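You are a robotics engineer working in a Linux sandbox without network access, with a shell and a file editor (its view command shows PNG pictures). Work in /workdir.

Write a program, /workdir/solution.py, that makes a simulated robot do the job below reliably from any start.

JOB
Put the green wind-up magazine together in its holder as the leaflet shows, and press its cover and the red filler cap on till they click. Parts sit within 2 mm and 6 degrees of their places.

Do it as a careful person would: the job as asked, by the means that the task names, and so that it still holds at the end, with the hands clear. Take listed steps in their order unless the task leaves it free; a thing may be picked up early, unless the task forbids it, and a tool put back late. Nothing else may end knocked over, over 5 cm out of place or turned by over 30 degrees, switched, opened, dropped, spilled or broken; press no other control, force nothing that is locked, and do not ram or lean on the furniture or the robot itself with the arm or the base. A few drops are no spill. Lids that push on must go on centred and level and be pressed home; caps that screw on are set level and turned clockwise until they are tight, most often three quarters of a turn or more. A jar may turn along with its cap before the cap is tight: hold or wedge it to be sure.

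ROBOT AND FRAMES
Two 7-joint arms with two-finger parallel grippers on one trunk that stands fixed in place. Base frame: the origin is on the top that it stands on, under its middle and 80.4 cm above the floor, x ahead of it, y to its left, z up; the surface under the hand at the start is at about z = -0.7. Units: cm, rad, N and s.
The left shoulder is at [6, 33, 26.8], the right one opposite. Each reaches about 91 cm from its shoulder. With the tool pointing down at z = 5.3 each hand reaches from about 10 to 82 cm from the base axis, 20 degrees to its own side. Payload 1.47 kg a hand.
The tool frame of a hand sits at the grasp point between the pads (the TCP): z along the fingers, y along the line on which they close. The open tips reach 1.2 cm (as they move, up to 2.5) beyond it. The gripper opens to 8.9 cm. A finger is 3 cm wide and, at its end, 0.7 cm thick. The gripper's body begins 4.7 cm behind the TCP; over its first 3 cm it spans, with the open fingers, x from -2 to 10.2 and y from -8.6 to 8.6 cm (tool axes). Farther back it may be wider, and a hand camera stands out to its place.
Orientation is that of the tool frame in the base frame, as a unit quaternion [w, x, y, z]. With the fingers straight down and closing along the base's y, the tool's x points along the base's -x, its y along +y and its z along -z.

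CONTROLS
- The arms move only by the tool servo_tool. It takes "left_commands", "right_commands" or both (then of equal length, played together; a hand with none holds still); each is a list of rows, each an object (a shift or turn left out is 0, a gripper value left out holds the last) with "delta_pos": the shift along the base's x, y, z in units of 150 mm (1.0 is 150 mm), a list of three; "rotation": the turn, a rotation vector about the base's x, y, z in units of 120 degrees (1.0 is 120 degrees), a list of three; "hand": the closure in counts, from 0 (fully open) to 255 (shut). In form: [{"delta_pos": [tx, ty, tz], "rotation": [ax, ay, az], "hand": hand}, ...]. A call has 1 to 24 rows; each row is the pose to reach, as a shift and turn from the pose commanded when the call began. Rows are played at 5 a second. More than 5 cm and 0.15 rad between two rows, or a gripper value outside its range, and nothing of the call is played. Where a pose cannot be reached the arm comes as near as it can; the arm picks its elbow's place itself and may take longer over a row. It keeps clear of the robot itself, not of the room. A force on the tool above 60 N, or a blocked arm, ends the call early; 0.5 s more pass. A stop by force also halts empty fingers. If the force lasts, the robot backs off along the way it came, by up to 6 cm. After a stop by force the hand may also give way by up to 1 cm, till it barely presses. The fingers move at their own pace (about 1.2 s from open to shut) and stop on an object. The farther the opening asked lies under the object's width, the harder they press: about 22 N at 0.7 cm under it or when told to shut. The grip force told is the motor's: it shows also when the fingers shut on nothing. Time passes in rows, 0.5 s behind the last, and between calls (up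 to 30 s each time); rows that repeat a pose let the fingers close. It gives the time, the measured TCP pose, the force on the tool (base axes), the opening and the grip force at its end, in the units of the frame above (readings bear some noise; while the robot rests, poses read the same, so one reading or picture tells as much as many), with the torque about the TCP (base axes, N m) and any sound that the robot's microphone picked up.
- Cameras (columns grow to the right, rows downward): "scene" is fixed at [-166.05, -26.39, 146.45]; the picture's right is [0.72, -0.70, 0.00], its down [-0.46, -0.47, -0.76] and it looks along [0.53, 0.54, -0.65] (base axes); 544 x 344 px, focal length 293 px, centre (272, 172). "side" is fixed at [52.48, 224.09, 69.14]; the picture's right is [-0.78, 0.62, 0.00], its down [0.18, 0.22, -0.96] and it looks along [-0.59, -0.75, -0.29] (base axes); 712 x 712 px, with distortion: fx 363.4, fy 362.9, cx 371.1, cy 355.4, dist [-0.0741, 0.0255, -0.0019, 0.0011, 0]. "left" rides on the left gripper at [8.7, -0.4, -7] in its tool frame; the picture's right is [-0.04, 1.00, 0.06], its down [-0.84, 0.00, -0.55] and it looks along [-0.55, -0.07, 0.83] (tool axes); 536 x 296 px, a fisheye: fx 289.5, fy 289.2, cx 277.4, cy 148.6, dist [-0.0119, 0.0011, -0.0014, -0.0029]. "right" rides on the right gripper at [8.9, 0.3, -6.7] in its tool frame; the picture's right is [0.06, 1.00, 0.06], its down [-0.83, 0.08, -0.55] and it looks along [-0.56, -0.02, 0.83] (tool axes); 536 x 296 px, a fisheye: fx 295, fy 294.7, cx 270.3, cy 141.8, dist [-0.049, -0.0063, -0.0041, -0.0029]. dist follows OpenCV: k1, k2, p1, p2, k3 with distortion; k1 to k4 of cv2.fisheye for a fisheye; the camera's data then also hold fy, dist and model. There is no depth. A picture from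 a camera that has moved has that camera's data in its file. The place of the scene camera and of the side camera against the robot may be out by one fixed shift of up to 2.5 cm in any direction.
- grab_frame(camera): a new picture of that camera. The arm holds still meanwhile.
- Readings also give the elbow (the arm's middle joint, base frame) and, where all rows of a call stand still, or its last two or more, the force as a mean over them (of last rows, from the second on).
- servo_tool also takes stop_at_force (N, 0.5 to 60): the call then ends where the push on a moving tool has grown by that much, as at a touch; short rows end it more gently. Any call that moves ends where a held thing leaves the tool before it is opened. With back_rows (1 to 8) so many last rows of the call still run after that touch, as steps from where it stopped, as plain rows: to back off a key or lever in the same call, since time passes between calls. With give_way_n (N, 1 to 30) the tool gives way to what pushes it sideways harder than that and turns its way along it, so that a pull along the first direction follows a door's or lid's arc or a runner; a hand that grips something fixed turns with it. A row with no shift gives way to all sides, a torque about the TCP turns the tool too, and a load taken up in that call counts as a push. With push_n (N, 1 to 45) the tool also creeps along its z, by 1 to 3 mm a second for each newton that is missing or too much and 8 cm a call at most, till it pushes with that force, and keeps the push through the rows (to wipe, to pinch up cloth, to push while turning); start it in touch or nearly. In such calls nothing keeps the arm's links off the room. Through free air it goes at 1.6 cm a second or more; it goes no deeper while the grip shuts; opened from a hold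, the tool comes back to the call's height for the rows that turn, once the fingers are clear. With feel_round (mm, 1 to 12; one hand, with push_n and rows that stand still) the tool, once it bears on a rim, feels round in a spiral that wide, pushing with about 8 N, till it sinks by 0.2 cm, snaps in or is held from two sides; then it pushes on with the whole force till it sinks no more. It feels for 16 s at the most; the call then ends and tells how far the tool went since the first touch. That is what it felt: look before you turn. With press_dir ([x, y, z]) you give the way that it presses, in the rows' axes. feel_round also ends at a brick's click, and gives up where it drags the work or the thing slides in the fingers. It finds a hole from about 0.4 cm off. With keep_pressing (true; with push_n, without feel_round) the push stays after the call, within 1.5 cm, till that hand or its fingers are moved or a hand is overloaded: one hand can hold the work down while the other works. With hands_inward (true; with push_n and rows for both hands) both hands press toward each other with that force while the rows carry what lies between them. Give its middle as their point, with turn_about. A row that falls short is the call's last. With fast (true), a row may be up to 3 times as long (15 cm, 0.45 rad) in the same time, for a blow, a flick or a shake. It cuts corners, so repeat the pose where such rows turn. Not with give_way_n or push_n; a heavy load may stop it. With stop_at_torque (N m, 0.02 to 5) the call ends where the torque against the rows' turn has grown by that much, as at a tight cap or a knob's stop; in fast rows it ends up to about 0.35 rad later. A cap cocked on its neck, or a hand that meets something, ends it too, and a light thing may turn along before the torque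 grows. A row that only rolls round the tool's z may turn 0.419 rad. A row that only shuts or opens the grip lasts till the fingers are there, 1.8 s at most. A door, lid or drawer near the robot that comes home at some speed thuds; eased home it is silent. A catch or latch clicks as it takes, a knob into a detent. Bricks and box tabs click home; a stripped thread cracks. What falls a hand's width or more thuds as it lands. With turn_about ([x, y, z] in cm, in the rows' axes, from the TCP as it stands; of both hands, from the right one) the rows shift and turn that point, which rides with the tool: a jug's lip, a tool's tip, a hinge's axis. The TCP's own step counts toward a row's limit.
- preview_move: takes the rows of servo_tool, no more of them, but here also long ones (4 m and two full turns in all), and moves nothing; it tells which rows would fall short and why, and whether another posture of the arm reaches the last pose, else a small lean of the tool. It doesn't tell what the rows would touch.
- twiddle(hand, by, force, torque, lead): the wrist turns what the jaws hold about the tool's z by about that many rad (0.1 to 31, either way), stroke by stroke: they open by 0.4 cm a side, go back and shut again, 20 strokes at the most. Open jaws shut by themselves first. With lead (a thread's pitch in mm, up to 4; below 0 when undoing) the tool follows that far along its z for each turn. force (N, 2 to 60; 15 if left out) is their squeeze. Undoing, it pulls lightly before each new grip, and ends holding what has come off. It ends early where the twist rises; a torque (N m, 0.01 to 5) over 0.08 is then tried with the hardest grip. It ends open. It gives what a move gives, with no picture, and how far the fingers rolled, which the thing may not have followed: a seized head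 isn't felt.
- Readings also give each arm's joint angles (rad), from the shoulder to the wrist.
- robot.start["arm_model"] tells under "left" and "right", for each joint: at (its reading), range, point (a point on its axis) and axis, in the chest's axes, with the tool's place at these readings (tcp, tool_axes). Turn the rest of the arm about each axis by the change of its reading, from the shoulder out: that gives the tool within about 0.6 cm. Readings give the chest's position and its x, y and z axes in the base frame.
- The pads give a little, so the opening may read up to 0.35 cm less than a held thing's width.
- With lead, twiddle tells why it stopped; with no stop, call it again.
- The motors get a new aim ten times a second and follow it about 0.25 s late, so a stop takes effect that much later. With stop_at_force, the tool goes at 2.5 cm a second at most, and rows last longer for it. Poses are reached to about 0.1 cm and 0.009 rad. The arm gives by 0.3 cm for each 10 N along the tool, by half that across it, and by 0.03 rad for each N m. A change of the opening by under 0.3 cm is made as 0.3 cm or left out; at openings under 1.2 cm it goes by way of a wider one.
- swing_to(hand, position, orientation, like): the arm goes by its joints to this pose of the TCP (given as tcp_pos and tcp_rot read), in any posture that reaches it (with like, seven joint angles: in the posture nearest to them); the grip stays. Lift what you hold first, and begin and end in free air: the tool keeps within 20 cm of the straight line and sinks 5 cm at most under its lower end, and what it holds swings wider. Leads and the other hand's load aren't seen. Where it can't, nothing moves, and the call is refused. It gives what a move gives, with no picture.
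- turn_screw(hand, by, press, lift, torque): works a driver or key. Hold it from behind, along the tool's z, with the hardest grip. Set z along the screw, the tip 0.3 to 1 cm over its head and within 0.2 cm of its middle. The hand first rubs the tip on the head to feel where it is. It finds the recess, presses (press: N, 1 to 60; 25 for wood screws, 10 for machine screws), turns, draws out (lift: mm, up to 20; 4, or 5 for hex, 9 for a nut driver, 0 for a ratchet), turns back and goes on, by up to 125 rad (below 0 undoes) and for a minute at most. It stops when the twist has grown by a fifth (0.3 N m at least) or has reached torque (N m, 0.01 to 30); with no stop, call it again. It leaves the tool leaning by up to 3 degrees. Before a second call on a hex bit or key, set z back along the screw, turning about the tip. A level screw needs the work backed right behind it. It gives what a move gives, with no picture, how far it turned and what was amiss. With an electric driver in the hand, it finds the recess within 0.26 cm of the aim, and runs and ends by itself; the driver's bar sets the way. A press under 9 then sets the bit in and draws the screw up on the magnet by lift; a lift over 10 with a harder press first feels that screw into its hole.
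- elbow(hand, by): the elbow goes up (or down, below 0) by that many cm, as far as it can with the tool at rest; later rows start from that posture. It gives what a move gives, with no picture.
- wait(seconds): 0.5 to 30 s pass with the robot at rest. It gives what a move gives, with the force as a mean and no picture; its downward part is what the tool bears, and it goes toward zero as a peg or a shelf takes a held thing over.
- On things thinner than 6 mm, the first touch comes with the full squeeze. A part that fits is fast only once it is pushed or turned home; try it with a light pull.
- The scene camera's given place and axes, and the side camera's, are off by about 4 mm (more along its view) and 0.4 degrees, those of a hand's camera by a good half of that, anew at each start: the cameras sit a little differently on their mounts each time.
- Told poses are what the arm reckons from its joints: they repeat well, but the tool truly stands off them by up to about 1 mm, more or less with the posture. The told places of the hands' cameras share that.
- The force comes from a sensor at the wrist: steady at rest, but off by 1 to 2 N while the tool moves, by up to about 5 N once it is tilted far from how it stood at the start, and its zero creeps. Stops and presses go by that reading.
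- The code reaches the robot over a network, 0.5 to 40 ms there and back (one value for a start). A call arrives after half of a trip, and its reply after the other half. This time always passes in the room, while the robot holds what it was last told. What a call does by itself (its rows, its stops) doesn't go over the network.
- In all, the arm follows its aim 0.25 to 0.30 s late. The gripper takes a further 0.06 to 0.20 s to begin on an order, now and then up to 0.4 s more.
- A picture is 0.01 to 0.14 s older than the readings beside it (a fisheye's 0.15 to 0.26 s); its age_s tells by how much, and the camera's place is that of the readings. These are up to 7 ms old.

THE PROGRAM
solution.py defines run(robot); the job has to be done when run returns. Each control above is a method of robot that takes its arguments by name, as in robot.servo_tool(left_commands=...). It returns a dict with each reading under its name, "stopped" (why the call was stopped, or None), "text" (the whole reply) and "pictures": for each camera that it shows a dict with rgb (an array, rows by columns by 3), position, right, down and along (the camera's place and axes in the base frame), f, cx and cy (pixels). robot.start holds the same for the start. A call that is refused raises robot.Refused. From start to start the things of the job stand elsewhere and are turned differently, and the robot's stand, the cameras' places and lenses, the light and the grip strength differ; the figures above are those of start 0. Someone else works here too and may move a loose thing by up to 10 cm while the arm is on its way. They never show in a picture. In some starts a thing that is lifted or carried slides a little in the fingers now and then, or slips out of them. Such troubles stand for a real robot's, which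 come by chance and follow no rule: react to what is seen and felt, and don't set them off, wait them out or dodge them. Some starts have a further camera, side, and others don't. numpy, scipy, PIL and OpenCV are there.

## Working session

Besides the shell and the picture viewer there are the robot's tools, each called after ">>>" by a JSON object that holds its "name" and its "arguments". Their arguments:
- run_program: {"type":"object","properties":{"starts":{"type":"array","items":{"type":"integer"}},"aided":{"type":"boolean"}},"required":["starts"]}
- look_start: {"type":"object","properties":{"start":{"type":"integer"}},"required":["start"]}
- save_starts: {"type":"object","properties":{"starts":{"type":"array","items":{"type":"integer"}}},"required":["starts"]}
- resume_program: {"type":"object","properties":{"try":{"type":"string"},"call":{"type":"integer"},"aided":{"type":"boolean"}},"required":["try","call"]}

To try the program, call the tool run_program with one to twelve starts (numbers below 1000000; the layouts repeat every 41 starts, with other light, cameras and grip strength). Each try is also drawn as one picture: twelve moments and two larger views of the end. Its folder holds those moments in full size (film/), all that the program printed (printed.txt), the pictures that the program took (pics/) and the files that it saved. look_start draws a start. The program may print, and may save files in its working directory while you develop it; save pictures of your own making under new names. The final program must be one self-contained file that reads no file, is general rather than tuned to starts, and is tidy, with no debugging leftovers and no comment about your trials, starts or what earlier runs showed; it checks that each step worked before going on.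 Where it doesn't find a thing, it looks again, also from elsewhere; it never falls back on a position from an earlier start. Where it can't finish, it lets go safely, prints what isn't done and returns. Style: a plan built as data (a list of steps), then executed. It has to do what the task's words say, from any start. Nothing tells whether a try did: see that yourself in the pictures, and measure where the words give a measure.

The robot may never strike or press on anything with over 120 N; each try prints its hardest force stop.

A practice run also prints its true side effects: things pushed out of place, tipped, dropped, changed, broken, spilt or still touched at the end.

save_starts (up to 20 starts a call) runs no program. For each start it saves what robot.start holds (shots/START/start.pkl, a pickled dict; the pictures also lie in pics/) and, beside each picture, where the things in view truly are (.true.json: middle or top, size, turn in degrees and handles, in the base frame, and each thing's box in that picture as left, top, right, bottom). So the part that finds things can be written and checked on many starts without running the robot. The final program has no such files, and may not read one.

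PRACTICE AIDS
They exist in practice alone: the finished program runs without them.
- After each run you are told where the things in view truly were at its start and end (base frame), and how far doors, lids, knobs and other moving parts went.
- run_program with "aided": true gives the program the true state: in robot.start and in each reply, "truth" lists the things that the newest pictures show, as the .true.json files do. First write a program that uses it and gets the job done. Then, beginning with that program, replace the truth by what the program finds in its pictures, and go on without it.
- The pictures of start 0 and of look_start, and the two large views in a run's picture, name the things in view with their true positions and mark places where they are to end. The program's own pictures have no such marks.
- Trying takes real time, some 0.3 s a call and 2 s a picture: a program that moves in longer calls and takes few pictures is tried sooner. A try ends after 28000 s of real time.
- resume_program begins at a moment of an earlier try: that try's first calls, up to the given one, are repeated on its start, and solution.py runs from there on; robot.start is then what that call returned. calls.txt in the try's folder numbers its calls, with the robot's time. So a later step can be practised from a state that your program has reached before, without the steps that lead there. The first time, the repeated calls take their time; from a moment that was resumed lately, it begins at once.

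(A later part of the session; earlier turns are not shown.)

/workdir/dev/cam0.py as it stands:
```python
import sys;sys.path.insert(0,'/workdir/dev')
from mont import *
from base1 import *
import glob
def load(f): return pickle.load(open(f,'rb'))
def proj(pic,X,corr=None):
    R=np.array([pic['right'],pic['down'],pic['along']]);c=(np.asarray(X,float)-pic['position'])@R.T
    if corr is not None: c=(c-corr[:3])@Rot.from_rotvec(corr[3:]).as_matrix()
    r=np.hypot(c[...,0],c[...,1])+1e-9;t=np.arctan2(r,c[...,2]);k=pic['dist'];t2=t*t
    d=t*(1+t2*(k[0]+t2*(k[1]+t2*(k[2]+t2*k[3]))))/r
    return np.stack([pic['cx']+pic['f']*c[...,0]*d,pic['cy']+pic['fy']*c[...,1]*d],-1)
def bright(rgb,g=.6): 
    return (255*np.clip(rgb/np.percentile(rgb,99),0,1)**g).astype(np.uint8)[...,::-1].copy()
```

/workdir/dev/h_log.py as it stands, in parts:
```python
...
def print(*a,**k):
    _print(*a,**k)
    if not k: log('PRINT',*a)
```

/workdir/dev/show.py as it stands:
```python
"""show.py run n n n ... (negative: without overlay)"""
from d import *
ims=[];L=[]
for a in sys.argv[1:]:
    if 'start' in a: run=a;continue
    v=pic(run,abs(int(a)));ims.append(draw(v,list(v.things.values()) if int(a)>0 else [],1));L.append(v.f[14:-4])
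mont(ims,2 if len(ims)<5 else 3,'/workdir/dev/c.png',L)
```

>>> {"name": "run_program", "arguments": {"starts": [154,125,128,131,133,135,136,139,140,141,142,143], "aided": true}}

```text
start 154: the program ran to its end; ended at 982 s after 642 calls; force stops 0; side effects: none; picture: runs/020_start154/film.png
truly, at the start (base frame, cm): winding wheel middle [19.4, 19.7, -0.1], turned 95.0 degrees; spring drum middle [36.5, 66.0, -0.1], turned 165.0 degrees; idler gear middle [12.8, 51.9, -0.1], turned -122.0 degrees; feed gear middle [37.4, 35.8, -0.1], turned -94.0 degrees; orange feed tube middle [22.2, 26.9, -0.1], turned 24.0 degrees; ballast weight middle [21.5, 64.0, -0.1], turned -12.0 degrees; green magazine cover middle [33.3, 46.7, -0.2], turned -76.0 degrees; red filler cap middle [12.0, 45.1, -0.2], turned 34.0 degrees; loader leaflet middle [65.2, -6.4, 12.7], turned -83.0 degrees; yellow pellet bottle middle [37.6, 19.6, 6.2], turned 177.0 degrees; brass thumb nut middle [28.8, -4.0, 4.2], turned -83.0 degrees; black crank middle [30.1, -11.7, 4.8], turned -83.0 degrees; grey loader cover middle [30.0, -10.5, 3.0], turned -83.0 degrees; blue loader body middle [30.0, -11.1, 2.5], turned -83.0 degrees; brass thumb nut middle [30.3, -17.1, 4.2], turned -83.0 degrees; wooden roof middle [3.8, 80.3, 1.3], turned -17.0 degrees
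truly, at the end (base frame, cm): spring drum middle [23.3, 47.0, 1.1], turned 156.0 degrees; orange feed tube middle [26.1, 37.9, 1.1], turned -83.0 degrees; ballast weight middle [23.5, 38.0, 1.1], turned -83.0 degrees; green magazine cover middle [23.7, 43.6, 1.7], turned -84.0 degrees; red filler cap middle [24.1, 38.4, 3.0], turned -58.0 degrees
Trying to seat the orange feed tube: the fingers could not close on the orange feed tube.
Trying to seat the orange feed tube: the fingers could not close on the orange feed tube.
Trying to lay the cover on: the green magazine cover did not go in.
Trying to set the filler cap in: the red filler cap is not in the fingers.
The magazine is assembled.

start 125: the program ran to its end; ended at 742 s after 467 calls; force stops 0; side effects: none; picture: runs/020_start125/film.png
truly, at the start (base frame, cm): winding wheel middle [42.9, 14.5, 0.7], turned -38.0 degrees; spring drum middle [18.8, 36.5, 0.7], turned -145.0 degrees; idler gear middle [47.5, 11.1, 0.7], turned -176.0 degrees; feed gear middle [36.6, 37.3, 0.7], turned -159.0 degrees; orange feed tube middle [21.0, -3.6, 0.7], turned 145.0 degrees; ballast weight middle [15.5, 12.7, 0.7], turned -11.0 degrees; green magazine cover middle [35.7, -5.5, 0.6], turned 179.0 degrees; red filler cap middle [17.0, 19.5, 0.6], turned -131.0 degrees; green magazine shell middle [31.1, 18.3, 1.7], turned -95.0 degrees; magazine leaflet middle [62.6, 9.9, 13.3], turned -94.0 degrees; brass thumb nut middle [26.9, -27.1, 4.9], turned -95.0 degrees; black crank middle [26.7, -34.6, 5.5], turned -95.0 degrees; grey loader cover middle [26.8, -33.5, 3.7], turned -95.0 degrees; blue loader body middle [26.7, -34.1, 3.3], turned -95.0 degrees
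truly, at the end (base frame, cm): winding wheel middle [31.7, 25.2, 1.9], turned -27.0 degrees; spring drum middle [31.4, 21.6, 1.9], turned 101.0 degrees; idler gear middle [30.0, 19.1, 1.9], turned 179.0 degrees; feed gear middle [31.0, 16.9, 1.9], turned 167.0 degrees; orange feed tube middle [32.3, 12.3, 1.9], turned -95.0 degrees; ballast weight middle [29.8, 13.0, 1.9], turned -95.0 degrees; green magazine cover middle [31.1, 18.2, 2.5], turned -95.0 degrees; red filler cap middle [30.5, 13.2, 3.7], turned 60.0 degrees
Trying to seat the ballast weight: the ballast weight was not found.
The magazine is assembled.

start 128: the program ran to its end; ended at 721 s after 459 calls; force stops 0; side effects: none; picture: runs/020_start128/film.png
truly, at the start (base frame, cm): winding wheel middle [15.7, 14.1, 0.2], turned -59.0 degrees; spring drum middle [30.8, 36.4, 0.2], turned 67.0 degrees; idler gear middle [41.1, 17.6, 0.2], turned -144.0 degrees; feed gear middle [18.4, 1.7, 0.2], turned 179.0 degrees; orange feed tube middle [17.3, 7.9, 0.2], turned -34.0 degrees; ballast weight middle [43.7, 0.8, 0.2], turned -150.0 degrees; green magazine cover middle [37.3, -14.2, 0.1], turned 90.0 degrees; red filler cap middle [40.4, 25.1, 0.0], turned -22.0 degrees; pen pot middle [44.2, 37.1, 4.5], turned 38.0 degrees; magazine leaflet middle [65.0, 14.8, 13.4], turned -91.0 degrees; green magazine shell middle [28.1, 9.3, 1.2], turned -94.0 degrees; wooden roof middle [19.8, 52.0, 1.5], turned 5.0 degrees; yellow pellet bottle middle [40.4, -42.4, 6.6], turned -122.0 degrees
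truly, at the end (base frame, cm): winding wheel middle [28.5, 16.7, 1.4], turned -78.0 degrees; spring drum middle [28.3, 12.9, 1.4], turned 19.0 degrees; feed gear middle [27.9, 7.9, 1.4], turned 176.0 degrees; orange feed tube middle [29.5, 3.1, 1.4], turned -94.0 degrees; ballast weight middle [26.8, 3.7, 1.4], turned -93.0 degrees; green magazine cover middle [28.1, 9.3, 2.0], turned -94.0 degrees
Trying to seat the idler gear: the idler gear is not where it was seen.
The magazine is assembled.

start 131: the program ran to its end; ended at 704 s after 478 calls; force stops 0; side effects: none; picture: runs/020_start131/film.png
truly, at the start (base frame, cm): winding wheel middle [30.7, 18.9, 0.6], turned -60.0 degrees; spring drum middle [41.9, 22.3, 0.6], turned -23.0 degrees; idler gear middle [36.7, 18.2, 0.6], turned 100.0 degrees; feed gear middle [33.9, -18.4, 0.6], turned 173.0 degrees; orange feed tube middle [50.7, -1.0, 0.6], turned 110.0 degrees; ballast weight middle [10.5, 7.3, 0.6], turned 131.0 degrees; green magazine cover middle [41.1, 4.1, 0.4], turned -98.0 degrees; red filler cap middle [17.6, 10.9, 0.4], turned -74.0 degrees; yellow pellet bottle middle [49.1, -23.5, 6.7], turned -11.0 degrees; green magazine shell middle [30.2, 6.3, 1.5], turned -91.0 degrees; magazine leaflet middle [65.2, 10.2, 13.5], turned -92.0 degrees; brass thumb nut middle [29.0, -40.9, 4.7], turned -91.0 degrees
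truly, at the end (base frame, cm): winding wheel middle [30.3, 13.4, 1.7], turned -60.0 degrees; spring drum middle [30.3, 9.8, 1.7], turned -24.0 degrees; orange feed tube middle [31.8, 0.5, 1.7], turned -91.0 degrees; green magazine cover middle [30.2, 6.3, 2.3], turned -91.0 degrees; red filler cap middle [29.9, 1.3, 3.5], turned -60.0 degrees
Trying to lay the cover on: the green magazine cover was not found.
The magazine is assembled.

start 133: the program ran to its end; ended at 680 s after 447 calls; force stops 0; side effects: none; picture: runs/020_start133/film.png
truly, at the start (base frame, cm): winding wheel middle [33.7, 28.7, 0.6], turned 128.0 degrees; spring drum middle [27.3, -9.8, 0.6], turned 111.0 degrees; idler gear middle [40.7, 42.0, 0.6], turned -24.0 degrees; feed gear middle [43.0, 18.0, 0.6], turned -15.0 degrees; orange feed tube middle [22.9, 34.5, 0.6], turned 119.0 degrees; ballast weight middle [17.7, -5.8, 0.6], turned -150.0 degrees; green magazine cover middle [41.4, -2.7, 0.4], turned -15.0 degrees; red filler cap middle [16.8, 15.3, 0.4], turned 166.0 degrees; magazine leaflet middle [62.5, 13.0, 13.3], turned -89.0 degrees; yellow pellet bottle middle [44.6, -25.8, 6.7], turned -174.0 degrees; green magazine shell middle [26.9, 12.9, 1.6], turned -87.0 degrees; wooden roof middle [8.8, 55.3, 1.7], turned 8.0 degrees; brass thumb nut middle [28.6, -34.5, 5.1], turned -87.0 degrees
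truly, at the end (base frame, cm): winding wheel middle [26.6, 20.5, 1.8], turned 131.0 degrees; spring drum middle [26.7, 16.6, 1.8], turned 129.0 degrees; idler gear middle [25.6, 13.6, 1.8], turned -81.0 degrees; feed gear middle [26.9, 11.3, 1.8], turned 17.0 degrees; orange feed tube middle [29.0, 6.5, 1.8], turned -88.0 degrees; ballast weight middle [26.2, 6.8, 1.8], turned -87.0 degrees; green magazine cover middle [26.9, 12.8, 2.5], turned -87.0 degrees; red filler cap middle [26.9, 7.2, 3.8], turned 154.0 degrees
The magazine is assembled.

start 135: the program ran to its end; ended at 779 s after 449 calls; force stops 0; side effects: none; picture: runs/020_start135/film.png
truly, at the start (base frame, cm): winding wheel middle [38.2, 18.6, 0.5], turned 136.0 degrees; spring drum middle [39.6, 52.4, 0.5], turned -85.0 degrees; idler gear middle [14.8, 51.9, 0.5], turned -2.0 degrees; feed gear middle [46.3, 43.8, 0.5], turned -176.0 degrees; orange feed tube middle [24.5, 40.3, 0.5], turned 174.0 degrees; ballast weight middle [49.3, 53.2, 0.5], turned -168.0 degrees; green magazine cover middle [43.3, 6.0, 0.4], turned -73.0 degrees; red filler cap middle [31.1, 47.2, 0.4], turned 141.0 degrees; pen pot middle [63.7, 6.2, 4.7], turned -118.0 degrees; green magazine shell middle [33.7, 33.8, 1.5], turned -95.0 degrees; brass thumb nut middle [29.2, -13.4, 4.7], turned -95.0 degrees; loader leaflet middle [64.0, -23.0, 12.8], turned -95.0 degrees; magazine leaflet middle [67.2, 39.0, 12.8], turned -102.0 degrees; black crank middle [28.9, -21.1, 5.4], turned -95.0 degrees; grey loader cover middle [29.0, -19.9, 3.5], turned -95.0 degrees; blue loader body middle [29.0, -20.5, 3.1], turned -95.0 degrees
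truly, at the end (base frame, cm): winding wheel middle [38.2, 18.6, 0.5], turned 136.0 degrees; spring drum middle [27.8, 35.6, 1.4], turned -13.0 degrees; idler gear middle [14.8, 51.9, 0.5], turned -2.0 degrees; feed gear middle [46.3, 43.8, 0.5], turned -176.0 degrees; orange feed tube middle [24.5, 40.3, 0.5], turned 174.0 degrees; ballast weight middle [49.3, 53.2, 0.5], turned -168.0 degrees; green magazine cover middle [43.3, 6.0, 0.4], turned -73.0 degrees; red filler cap middle [31.1, 47.2, 0.4], turned 141.0 degrees; green magazine shell middle [33.9, 35.1, 1.6], turned -95.0 degrees
Trying to seat the spring drum: the spring drum does not sit in its place.
Trying to seat the spring drum: the spring drum is not in the fingers.
Trying to seat the spring drum: the spring drum was not found.
Trying to seat the spring drum: no hand has room to take the spring drum.
Trying to seat the spring drum: the spring drum was not found.
Trying to seat the spring drum: no hand has room to take the spring drum.
Trying to seat the spring drum: the spring drum was not found.
Trying to seat the spring drum: no hand has room to take the spring drum.
Trying to seat the spring drum: the spring drum was not found.
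Trying to seat the spring drum: no hand has room to take the spring drum.
Not done: seat the spring drum; seat the winding wheel; seat the idler gear; seat the feed gear; seat the orange feed tube; seat the ballast weight; lay the cover on; press the cover till it clicks; set the filler cap in; press the filler cap till it clicks.

start 136: the program ran to its end; ended at 988 s after 663 calls; force stops 1, the hardest at 60 N; side effects: none; picture: runs/020_start136/film.png
truly, at the start (base frame, cm): winding wheel middle [47.0, -10.2, 0.9], turned 97.0 degrees; spring drum middle [39.2, 13.9, 0.9], turned -72.0 degrees; idler gear middle [44.1, 15.8, 0.9], turned -98.0 degrees; feed gear middle [33.5, 35.2, 0.9], turned -174.0 degrees; orange feed tube middle [9.7, -8.6, 0.9], turned 87.0 degrees; ballast weight middle [41.8, -0.2, 0.9], turned 161.0 degrees; green magazine cover middle [40.5, 28.3, 0.7], turned 90.0 degrees; red filler cap middle [19.0, -2.4, 0.7], turned -5.0 degrees; green magazine shell middle [28.8, 10.9, 1.8], turned -88.0 degrees; magazine leaflet middle [62.0, 14.2, 14.0], turned -88.0 degrees; brass thumb nut middle [29.7, -36.1, 4.9], turned -88.0 degrees; pen pot middle [42.9, 51.5, 5.0], turned -101.0 degrees
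truly, at the end (base frame, cm): spring drum middle [28.7, 14.2, 2.0], turned -101.0 degrees; orange feed tube middle [30.7, 5.2, 2.0], turned -88.0 degrees; ballast weight middle [28.1, 5.6, 2.0], turned 92.0 degrees; green magazine cover middle [28.8, 10.9, 2.6], turned -88.0 degrees; red filler cap middle [28.8, 5.9, 3.7], turned 11.0 degrees
Trying to seat the spring drum: the spring drum is not in the fingers.
Trying to seat the spring drum: the spring drum is not in the fingers.
Trying to seat the ballast weight: the ballast weight was not found.
Trying to seat the ballast weight: the ballast weight is not where it was seen.
Trying to seat the ballast weight: the fingers could not close on the ballast weight.
Trying to seat the ballast weight: the ballast weight was not found.
The magazine is assembled.

start 139: the program ran to its end; ended at 727 s after 469 calls; force stops 0; side effects: none; picture: runs/020_start139/film.png
truly, at the start (base frame, cm): winding wheel middle [13.3, -10.2, 0.5], turned -170.0 degrees; spring drum middle [22.9, 26.8, 0.5], turned -141.0 degrees; idler gear middle [15.7, 15.8, 0.5], turned -127.0 degrees; feed gear middle [40.5, 8.5, 0.5], turned -39.0 degrees; orange feed tube middle [33.8, -1.8, 0.5], turned 167.0 degrees; ballast weight middle [32.8, 10.3, 0.5], turned -41.0 degrees; green magazine cover middle [32.8, 28.9, 0.4], turned 58.0 degrees; red filler cap middle [36.5, -12.1, 0.4], turned -94.0 degrees; magazine leaflet middle [57.9, 10.6, 12.8], turned -87.0 degrees; green magazine shell middle [25.9, 6.7, 1.4], turned -86.0 degrees; pen pot middle [39.1, -27.9, 4.5], turned 60.0 degrees; brass thumb nut middle [28.5, -37.8, 4.4], turned -86.0 degrees; wooden roof middle [14.8, 50.4, 1.6], turned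 -5.0 degrees
truly, at the end (base frame, cm): winding wheel middle [25.4, 13.2, 1.6], turned -121.0 degrees; spring drum middle [25.6, 9.9, 1.6], turned 109.0 degrees; orange feed tube middle [27.8, 1.5, 1.6], turned -86.0 degrees; green magazine cover middle [25.9, 6.7, 2.1], turned -86.0 degrees; red filler cap middle [26.0, 2.0, 3.2], turned -60.0 degrees
The magazine is assembled.

start 140: the program ran to its end; ended at 1053 s after 680 calls; force stops 0; side effects: none; picture: runs/020_start140/film.png
truly, at the start (base frame, cm): winding wheel middle [13.5, -2.2, 0.5], turned -101.0 degrees; spring drum middle [32.2, 28.3, 0.5], turned 66.0 degrees; idler gear middle [12.3, 18.9, 0.5], turned -50.0 degrees; feed gear middle [43.0, 28.2, 0.5], turned 149.0 degrees; orange feed tube middle [38.1, 6.0, 0.5], turned 120.0 degrees; ballast weight middle [24.6, -13.6, 0.6], turned 160.0 degrees; green magazine cover middle [34.9, -11.5, 0.4], turned 72.0 degrees; red filler cap middle [4.5, -13.2, 0.4], turned 25.0 degrees; yellow pellet bottle middle [37.7, 18.5, 6.6], turned 80.0 degrees; magazine leaflet middle [54.6, -3.2, 13.6], turned -95.0 degrees; pen pot middle [54.4, 40.2, 4.7], turned -46.0 degrees; green magazine shell middle [25.1, 3.0, 1.6], turned -96.0 degrees; wooden roof middle [13.2, 47.8, 1.7], turned -5.0 degrees; brass thumb nut middle [19.8, -46.6, 4.9], turned -96.0 degrees
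truly, at the end (base frame, cm): winding wheel middle [25.8, 10.2, 1.8], turned -77.0 degrees; spring drum middle [25.5, 6.5, 1.8], turned 75.0 degrees; orange feed tube middle [26.3, -3.1, 1.8], turned -96.0 degrees; ballast weight middle [23.7, -2.5, 1.8], turned 84.0 degrees; green magazine cover middle [25.1, 3.0, 2.4], turned -96.0 degrees; red filler cap middle [24.4, -2.2, 3.6], turned -21.0 degrees
Trying to seat the orange feed tube: the orange feed tube is not where it was seen.
Trying to seat the orange feed tube: the fingers could not close on the orange feed tube.
Trying to seat the orange feed tube: the fingers could not close on the orange feed tube.
Trying to seat the orange feed tube: the fingers could not close on the orange feed tube.
Trying to seat the orange feed tube: the fingers could not close on the orange feed tube.
The magazine is assembled.

start 141: the program ran to its end; ended at 1115 s after 720 calls; force stops 0; side effects: none; picture: runs/020_start141/film.png
truly, at the start (base frame, cm): winding wheel middle [33.0, -13.9, 0.0], turned -159.0 degrees; spring drum middle [37.8, -15.2, 0.0], turned -45.0 degrees; idler gear middle [14.1, 7.4, 0.0], turned -80.0 degrees; feed gear middle [37.6, 4.0, 0.0], turned 112.0 degrees; orange feed tube middle [46.5, 14.2, 0.0], turned 54.0 degrees; ballast weight middle [39.1, 38.3, 0.0], turned -144.0 degrees; green magazine cover middle [11.6, -9.8, -0.1], turned -68.0 degrees; red filler cap middle [9.8, 11.1, -0.1], turned -111.0 degrees; brass thumb nut middle [31.3, -36.4, 4.1], turned -84.0 degrees; magazine leaflet middle [60.8, 9.7, 11.9], turned -85.0 degrees; black crank middle [32.5, -43.9, 4.7], turned -84.0 degrees; grey loader cover middle [32.4, -42.7, 3.0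], turned -84.0 degrees; blue loader body middle [32.4, -43.3, 2.5], turned -84.0 degrees; green magazine shell middle [27.1, 7.3, 0.9], turned -84.0 degrees; loader leaflet middle [67.4, -39.1, 11.9], turned -84.0 degrees; brass thumb nut middle [32.7, -49.1, 4.1], turned -84.0 degrees
truly, at the end (base frame, cm): idler gear middle [25.9, 8.0, 1.2], turned -104.0 degrees; feed gear middle [27.2, 6.1, 1.2], turned 118.0 degrees; orange feed tube middle [29.4, 1.9, 1.2], turned -85.0 degrees; ballast weight middle [26.9, 2.0, 1.2], turned 96.0 degrees; green magazine cover middle [27.1, 7.4, 1.7], turned -84.0 degrees; red filler cap middle [27.4, 2.4, 3.2], turned 117.0 degrees
Trying to lay the cover on: the green magazine cover is not in the fingers.
Trying to set the filler cap in: the red filler cap is not in the fingers.
Trying to set the filler cap in: the fingers could not close on the red filler cap.
Trying to set the filler cap in: the fingers could not close on the red filler cap.
Trying to set the filler cap in: the fingers could not close on the red filler cap.
Trying to set the filler cap in: the fingers could not close on the red filler cap.
Trying to set the filler cap in: the fingers could not close on the red filler cap.
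Trying to set the filler cap in: the fingers could not close on the red filler cap.
Trying to set the filler cap in: the red filler cap does not sit in its place.
Trying to set the filler cap in: the fingers could not close on the red filler cap.
Trying to set the filler cap in: the fingers could not close on the red filler cap.
Not done: set the filler cap in; press the filler cap till it clicks.

start 142: the program ran to its end; ended at 1138 s after 763 calls; force stops 0; side effects: none; picture: runs/020_start142/film.png
truly, at the start (base frame, cm): winding wheel middle [20.2, 23.4, 0.4], turned -25.0 degrees; spring drum middle [8.8, -2.8, 0.4], turned -138.0 degrees; idler gear middle [16.4, 6.0, 0.4], turned 144.0 degrees; feed gear middle [15.0, -17.2, 0.4], turned -91.0 degrees; orange feed tube middle [29.4, -19.2, 0.4], turned -25.0 degrees; ballast weight middle [19.0, -0.9, 0.4], turned -69.0 degrees; green magazine cover middle [40.8, 0.8, 0.2], turned -129.0 degrees; red filler cap middle [23.7, 29.2, 0.2], turned -159.0 degrees; yellow pellet bottle middle [44.4, 40.1, 6.3], turned 122.0 degrees; magazine leaflet middle [61.0, 7.3, 13.2], turned -90.0 degrees; green magazine shell middle [27.9, 7.0, 1.4], turned -93.0 degrees; brass thumb nut middle [25.4, -38.0, 4.8], turned -93.0 degrees; wooden roof middle [18.6, 47.0, 1.3], turned -3.0 degrees; black crank middle [25.4, -46.2, 5.5], turned -93.0 degrees; grey loader cover middle [25.5, -44.9, 3.6], turned -93.0 degrees; blue loader body middle [25.4, -45.6, 3.1], turned -93.0 degrees
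truly, at the end (base frame, cm): winding wheel middle [28.2, 14.5, 1.6], turned 46.0 degrees; spring drum middle [28.0, 10.6, 1.6], turned -64.0 degrees; idler gear middle [26.7, 7.8, 1.6], turned 136.0 degrees; orange feed tube middle [29.4, 0.6, 1.6], turned -93.0 degrees; ballast weight middle [26.7, 1.2, 1.6], turned -93.0 degrees; green magazine cover middle [27.9, 7.0, 2.2], turned -93.0 degrees; red filler cap middle [27.4, 1.6, 3.5], turned -119.0 degrees
Trying to seat the winding wheel: there is no way to the winding wheel.
Trying to seat the winding wheel: there is no way to the winding wheel.
Trying to seat the winding wheel: there is no way to the winding wheel.
Trying to seat the winding wheel: there is no way to the winding wheel.
Trying to seat the winding wheel: there is no way to the winding wheel.
Trying to seat the winding wheel: there is no way to the winding wheel.
Trying to seat the feed gear: there is no way to the feed gear.
Trying to lay the cover on: the green magazine cover does not sit in its place.
The magazine is assembled.

start 143: the program ran to its end; ended at 806 s after 531 calls; force stops 0; side effects: none; picture: runs/020_start143/film.png
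truly, at the start (base frame, cm): winding wheel middle [33.2, 58.7, 0.4], turned -100.0 degrees; spring drum middle [18.9, 44.3, 0.4], turned -68.0 degrees; idler gear middle [17.9, 27.1, 0.4], turned 121.0 degrees; feed gear middle [26.0, 51.0, 0.4], turned -8.0 degrees; orange feed tube middle [45.3, 15.5, 0.4], turned -66.0 degrees; ballast weight middle [37.7, 49.4, 0.4], turned -89.0 degrees; green magazine cover middle [47.7, 56.7, 0.3], turned 98.0 degrees; red filler cap middle [20.7, 21.8, 0.3], turned -70.0 degrees; green magazine shell middle [32.4, 33.6, 1.4], turned -94.0 degrees; magazine leaflet middle [68.4, 36.0, 14.2], turned -93.0 degrees; brass thumb nut middle [28.5, -11.0, 4.5], turned -94.0 degrees; loader leaflet middle [63.5, -20.6, 14.2], turned -94.0 degrees; black crank middle [28.3, -19.2, 5.1], turned -94.0 degrees; grey loader cover middle [28.4, -17.9, 3.3], turned -94.0 degrees; blue loader body middle [28.4, -18.6, 2.9], turned -94.0 degrees; brass thumb nut middle [27.5, -24.8, 4.5], turned -94.0 degrees
truly, at the end (base frame, cm): winding wheel middle [33.0, 41.1, 1.6], turned 124.0 degrees; spring drum middle [32.7, 37.3, 1.6], turned -156.0 degrees; feed gear middle [32.3, 32.3, 1.6], turned -57.0 degrees; orange feed tube middle [33.8, 27.4, 1.6], turned -94.0 degrees; ballast weight middle [31.1, 28.0, 1.6], turned -94.0 degrees; green magazine cover middle [32.4, 33.7, 2.1], turned -94.0 degrees; red filler cap middle [31.8, 28.3, 3.3], turned 106.0 degrees
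Trying to lay the cover on: the green magazine cover is not in the fingers.
The magazine is assembled.
```

```bash
cd /workdir; dev/sec 020_start135 '===== seat the spring' 'no hand has' | grep -v "^ #[0-9]* swing.*w 8.8" | head -80
```

```text
===== seat the drum #85
 #86 swing r [31.41,37.17,22.42] F [-0.2,0.5,-0.4] w 0.0 22.8 
 #87 swing r [31.05,31.01,35.39] F [0.0,-0.1,0.1] w 0.0 23.4 
route left [37. 55. 19.] room 1.9 n3
 #92 pic 016_drum
find_part drum [0.45] true 0.09,0.01,-0.11
best_move drum left seat=False room 1.5 pitch -0.48
 #93 servo l [36.56,54.96,19.19] F [0.0,0.1,0.3] w 4.72 0.0 
route left [42. 57. 11.] room 1.4 n6
 #94 swing l [36.58,54.96,26.17] F [0.1,0.3,-0.3] w 4.72 0.0 
 #95 swing l [37.45,63.08,26.22] F [0.2,0.2,0.5] w 4.72 0.0 
 #96 swing l [36.58,66.05,26.16] F [0.0,-0.2,0.3] w 4.72 0.1 
 #97 swing l [37.19,63.35,26.19] F [0.3,0.1,-0.2] w 4.72 0.0 
 #98 swing l [41.94,56.75,26.18] F [0.0,0.0,0.3] w 4.72 0.0 
 #99 swing l [41.91,56.73,11.12] F [-0.2,0.3,0.3] w 4.72 0.1 
 #101 pic 017_drum
support sight_part drum 0.50 true 0.15,0.10,-0.11
 #102 servo l [40.42,54.16,5.92] F [0.0,0.2,0.2] w 4.72 0.1 
 #104 pic 018_drum
support sight_part drum 0.47 true 0.15,0.10,-0.09
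 #105 servo l [40.2,53.8,5.02] F [0.0,0.1,0.1] w 4.72 0.1 
 #106 servo l [39.73,52.93,3.21] F [0.2,0.1,0.2] w 4.72 0.1 
lower pick -0.02 xy [-0.058 0.043]
 #107 servo l [39.81,52.89,3.24] F [0.2,0.4,0.3] w 3.24 28.1 
 #109 pic 019_drum
measure_grip [-0.029 -0.005 0.028] w -0.03
 #110 servo l [39.77,52.87,7.32] F [0.2,0.0,-0.2] w 3.24 27.8 
route left [24. 35. 7.] room -0.6 n3
 #111 swing l [29.49,43.15,7.29] F [0.1,0.2,-0.1] w 3.24 28.0 
 #112 swing l [24.24,37.19,7.26] F [0.2,0.3,0.1] w 3.24 28.0 
 #113 swing l [23.9,35.47,7.26] F [0.2,0.2,-0.2] w 3.24 27.9 
 #114 servo l [23.87,35.5,3.28] F [-0.1,0.0,0.7] w 3.24 28.1 FORCE
lower put_down 0.02 xy [-0.014 0.038]
 #115 servo l [23.87,35.5,3.27] F [0.2,0.1,0.2] w 3.83 0.2 
 #116 servo l [23.87,35.47,7.3] F [0.1,0.2,0.1] w 3.83 0.0 
route left [ 9. 73. 56.] room 0.1 n4
 #117 swing l [34.29,54.18,19.53] F [0.0,0.1,0.1] w 3.83 0.1 
 #118 swing l [32.72,70.61,31.69] F [0.0,-0.2,0.0] w 3.83 0.1 
 #119 swing l [21.82,77.04,43.85] F [0.1,-0.1,0.2] w 3.83 0.0 
 #120 swing l [8.97,72.89,55.96] F [0.2,-0.1,0.1] w 3.83 0.0 
 #121 swing r [27.41,33.48,19.73] F [0.2,0.2,0.5] w 0.0 22.9 
 #122 servo r [27.41,33.48,19.71] F [0.2,0.3,0.3] w 8.88 0.0 
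 #124 pic 020_drum
find_part drum [0.71] true -0.17,-0.14,-0.11
best_move drum right seat=True room 1.1 pitch -0.22
 #125 servo r [27.41,33.48,19.71] F [0.1,0.4,0.6] w 4.72 0.1 
 #126 swing r [36.47,35.27,17.16] F [-0.4,0.2,-0.1] w 4.72 0.0 
 #127 swing r [33.69,29.05,14.74] F [0.0,0.1,0.3] w 4.72 0.1 
 #128 swing r [25.83,33.28,12.14] F [-0.4,-0.1,0.3] w 4.72 0.0 
 #130 pic 021_drum
support sight_part drum 0.70 true -0.17,-0.01,-0.09
 #131 servo r [24.89,34.03,6.2] F [-0.4,0.5,0.4] w 4.72 0.1 
 #133 pic 022_drum
support sight_part drum 0.61 true -0.18,-0.02,-0.07
 #134 servo r [24.8,34.26,5.33] F [-0.2,0.2,0.3] w 4.72 0.1 
 #135 servo r [24.48,34.53,3.33] F [-0.1,0.2,0.2] w 4.72 0.1 
lower pick -0.01 xy [ 0.024 -0.014]
 #136 servo r [24.49,34.54,3.35] F [0.0,0.3,0.5] w 3.2 28.0 
 #138 pic 023_drum
measure_grip [-0.003 0.001 0.016] w -0.07
 #139 servo r [24.46,34.51,7.44] F [-0.3,0.3,-0.1] w 3.2 27.9 
 #140 swing r [34.09,36.83,7.36] F [-0.3,0.3,0.1] w 3.2 28.0 
 #142 pic 024_drum
 inhand true 0.03,0.10,0.06
sight_holder [ 0.021 -0.026 -0.003 -0.001]
 #143 servo r [34.13,36.67,7.44] F [-0.5,0.1,0.0] w 3.2 27.7 
 #144 servo r [34.1,36.78,4.52] F [-0.2,0.0,1.0] w 3.2 28.4 FORCE
lower insert -0.03 xy [-0.01 0.028]
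 #145 servo r [34.1,36.78,4.49] F [-0.2,0.2,-0.2] w 3.76 0.0 
 #146 servo r [34.14,36.76,7.39] F [-0.2,0.2,-0.2] w 3.76 0.0 
 #147 servo r [34.2,37.9,7.46] F [-0.4,0.4,-0.3] w 3.76 0.0 
 #148 servo r [34.21,37.92,7.55] F [-0.2,0.4,0.2] w 0.0 22.9 
 #149 servo r [34.22,37.95,5.57] F [-0.2,0.2,0.8] w 0.0 22.7 FORCE
lower touch 0.23 xy [0.012 0.023]
 #150 servo r [34.21,37.87,11.56] F [-0.3,0.1,0.2] w 8.88 0.1 
 #152 pic 025_drum
sight_holder [ 0.008 -0.034 -0.001 0.005]
support check_seated drum 0.34 true -0.01,0.68,-0.10 TILT 1
PRINT the drum does not sit in its place.
 #157 pic 026_drum
```

```bash
cd /workdir && cat > dev/tr.py <<'E'
"""tr.py RUN name : true places of a thing over the pictures"""
from d import *
last=None
for f in sorted(glob.glob(f'/workdir/runs/{sys.argv[1]}/*.pkl')):
    T=load(f)['T'];t=[v for k,v in T.items() if sys.argv[2] in k]
    if not t: continue
    o=(t[0]['centre'],t[0]['yaw'],t[0]['tilt'])
    if o!=last: print(f.split('/')[-1][:3],*o,end=' | ');last=o
print()
E
cd dev; python tr.py 020_start135 "magazine shell"; python tr.py 020_start135 drum;  python show.py 020_start135 24 25; cd ..; dev/sec 020_start135 'pic 026' 'no hand has' | grep -v "^ #[0-9]* swing.*w 8.8" | head -40
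```

```text
001 [33.7, 33.8, 1.5] -95.0 0 | 016 [33.7, 33.9, 1.5] -95.0 0 | 025 [33.9, 35.1, 1.6] -95.0 1 | 
001 [39.6, 52.4, 0.5] -85.0 0 | 019 [39.5, 52.4, 0.5] -85.0 0 | 020 [23.9, 34.9, 0.5] -55.0 0 | 023 [24.0, 34.9, 0.5] -55.0 0 | 024 [34.0, 37.3, 4.6] -105.0 0 | 025 [34.2, 38.5, 1.9] -105.0 1 | 032 [34.2, 38.5, 1.9] -105.0 2 | 033 [23.8, 34.6, 0.5] -50.0 0 | 036 [23.8, 34.6, 0.5] -49.0 0 | 037 [27.8, 35.6, 1.4] -13.0 102 | 
 #157 pic 026_drum
find_part drum [0.10] true 6.47,1.25,1.29 TILT 1
 #160 pic 027_drum
find_part drum [0.09] true 6.47,1.25,1.29 TILT 1
 #163 pic 028_drum
 #166 pic 029_drum
best_lie 4 views 19 guesses 0.82 [34.247 38.595 1.047 -1.659 0.993 0.95 -0.015 0.044] true -0.05,-0.10,-0.05 TILT 1
best_move drum right seat=False room 1.9 pitch -0.48
 #167 servo r [34.54,36.69,12.63] F [-0.3,0.3,0.1] w 3.83 0.0 
 #168 swing r [29.83,29.05,12.58] F [-0.4,0.3,-0.1] w 3.83 0.1 
 #169 swing r [31.93,27.28,12.49] F [-0.7,0.0,0.0] w 3.83 0.0 
REFUSED 
 #170 swing r [31.97,31.25,12.16] F [-0.4,0.0,0.2] w 3.83 0.0 
REFUSED 
 #171 preview {'every row is in reach': ''}
 #172 servo r [30.58,34.88,12.36] F [-0.6,0.3,-0.1] w 3.83 0.0 
 #174 pic 030_drum
support sight_part drum 0.63 true -0.20,-0.16,-0.03 TILT 1
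 #175 servo r [32.86,37.02,7.13] F [-0.7,0.2,-0.1] w 3.83 0.1 
 #177 pic 031_drum
support sight_part drum 0.51 true -0.22,-0.17,-0.02 TILT 1
 #178 servo r [33.25,37.35,6.27] F [-0.5,0.1,0.0] w 3.83 0.1 
 #179 servo r [33.95,38.1,4.56] F [-0.8,0.1,0.2] w 3.83 0.1 
lower pick 0.02 xy [0.013 0.028]
 #180 servo r [33.94,38.11,4.61] F [-0.5,0.4,1.1] w 3.24 28.3 
 #182 pic 032_drum
measure_grip [0.072 0.002 0.042] w -0.03
 #183 servo r [33.92,38.09,7.34] F [-1.1,0.3,-0.4] w 3.24 27.7 
route right [24. 34. 7.] room 1.5 n1
REFUSED 
REFUSED 
 #184 swing r [30.4,37.42,7.07] F [-0.5,0.0,-0.2] w 3.24 28.1 
 #185 swing r [27.57,36.65,7.05] F [-0.3,0.0,0.0] w 3.24 28.1 
REFUSED 
 #186 swing r [25.32,35.62,7.19] F [-0.3,0.5,-0.2] w 3.24 28.5 
 #187 swing r [23.9,34.05,7.41] F [-0.4,0.4,-0.1] w 3.24 28.1 
 #188 servo r [23.92,34.14,3.24] F [-0.5,0.4,0.5] w 3.24 27.8 FORCE
lower put_down -0.08 xy [-0.004 0.036]
 #189 servo r [23.92,34.14,3.24] F [-0.4,0.5,0.2] w 3.83 0.1 
 #190 servo r [23.92,34.07,7.37] F [-0.2,0.3,-0.1] w 3.83 0.1 
```

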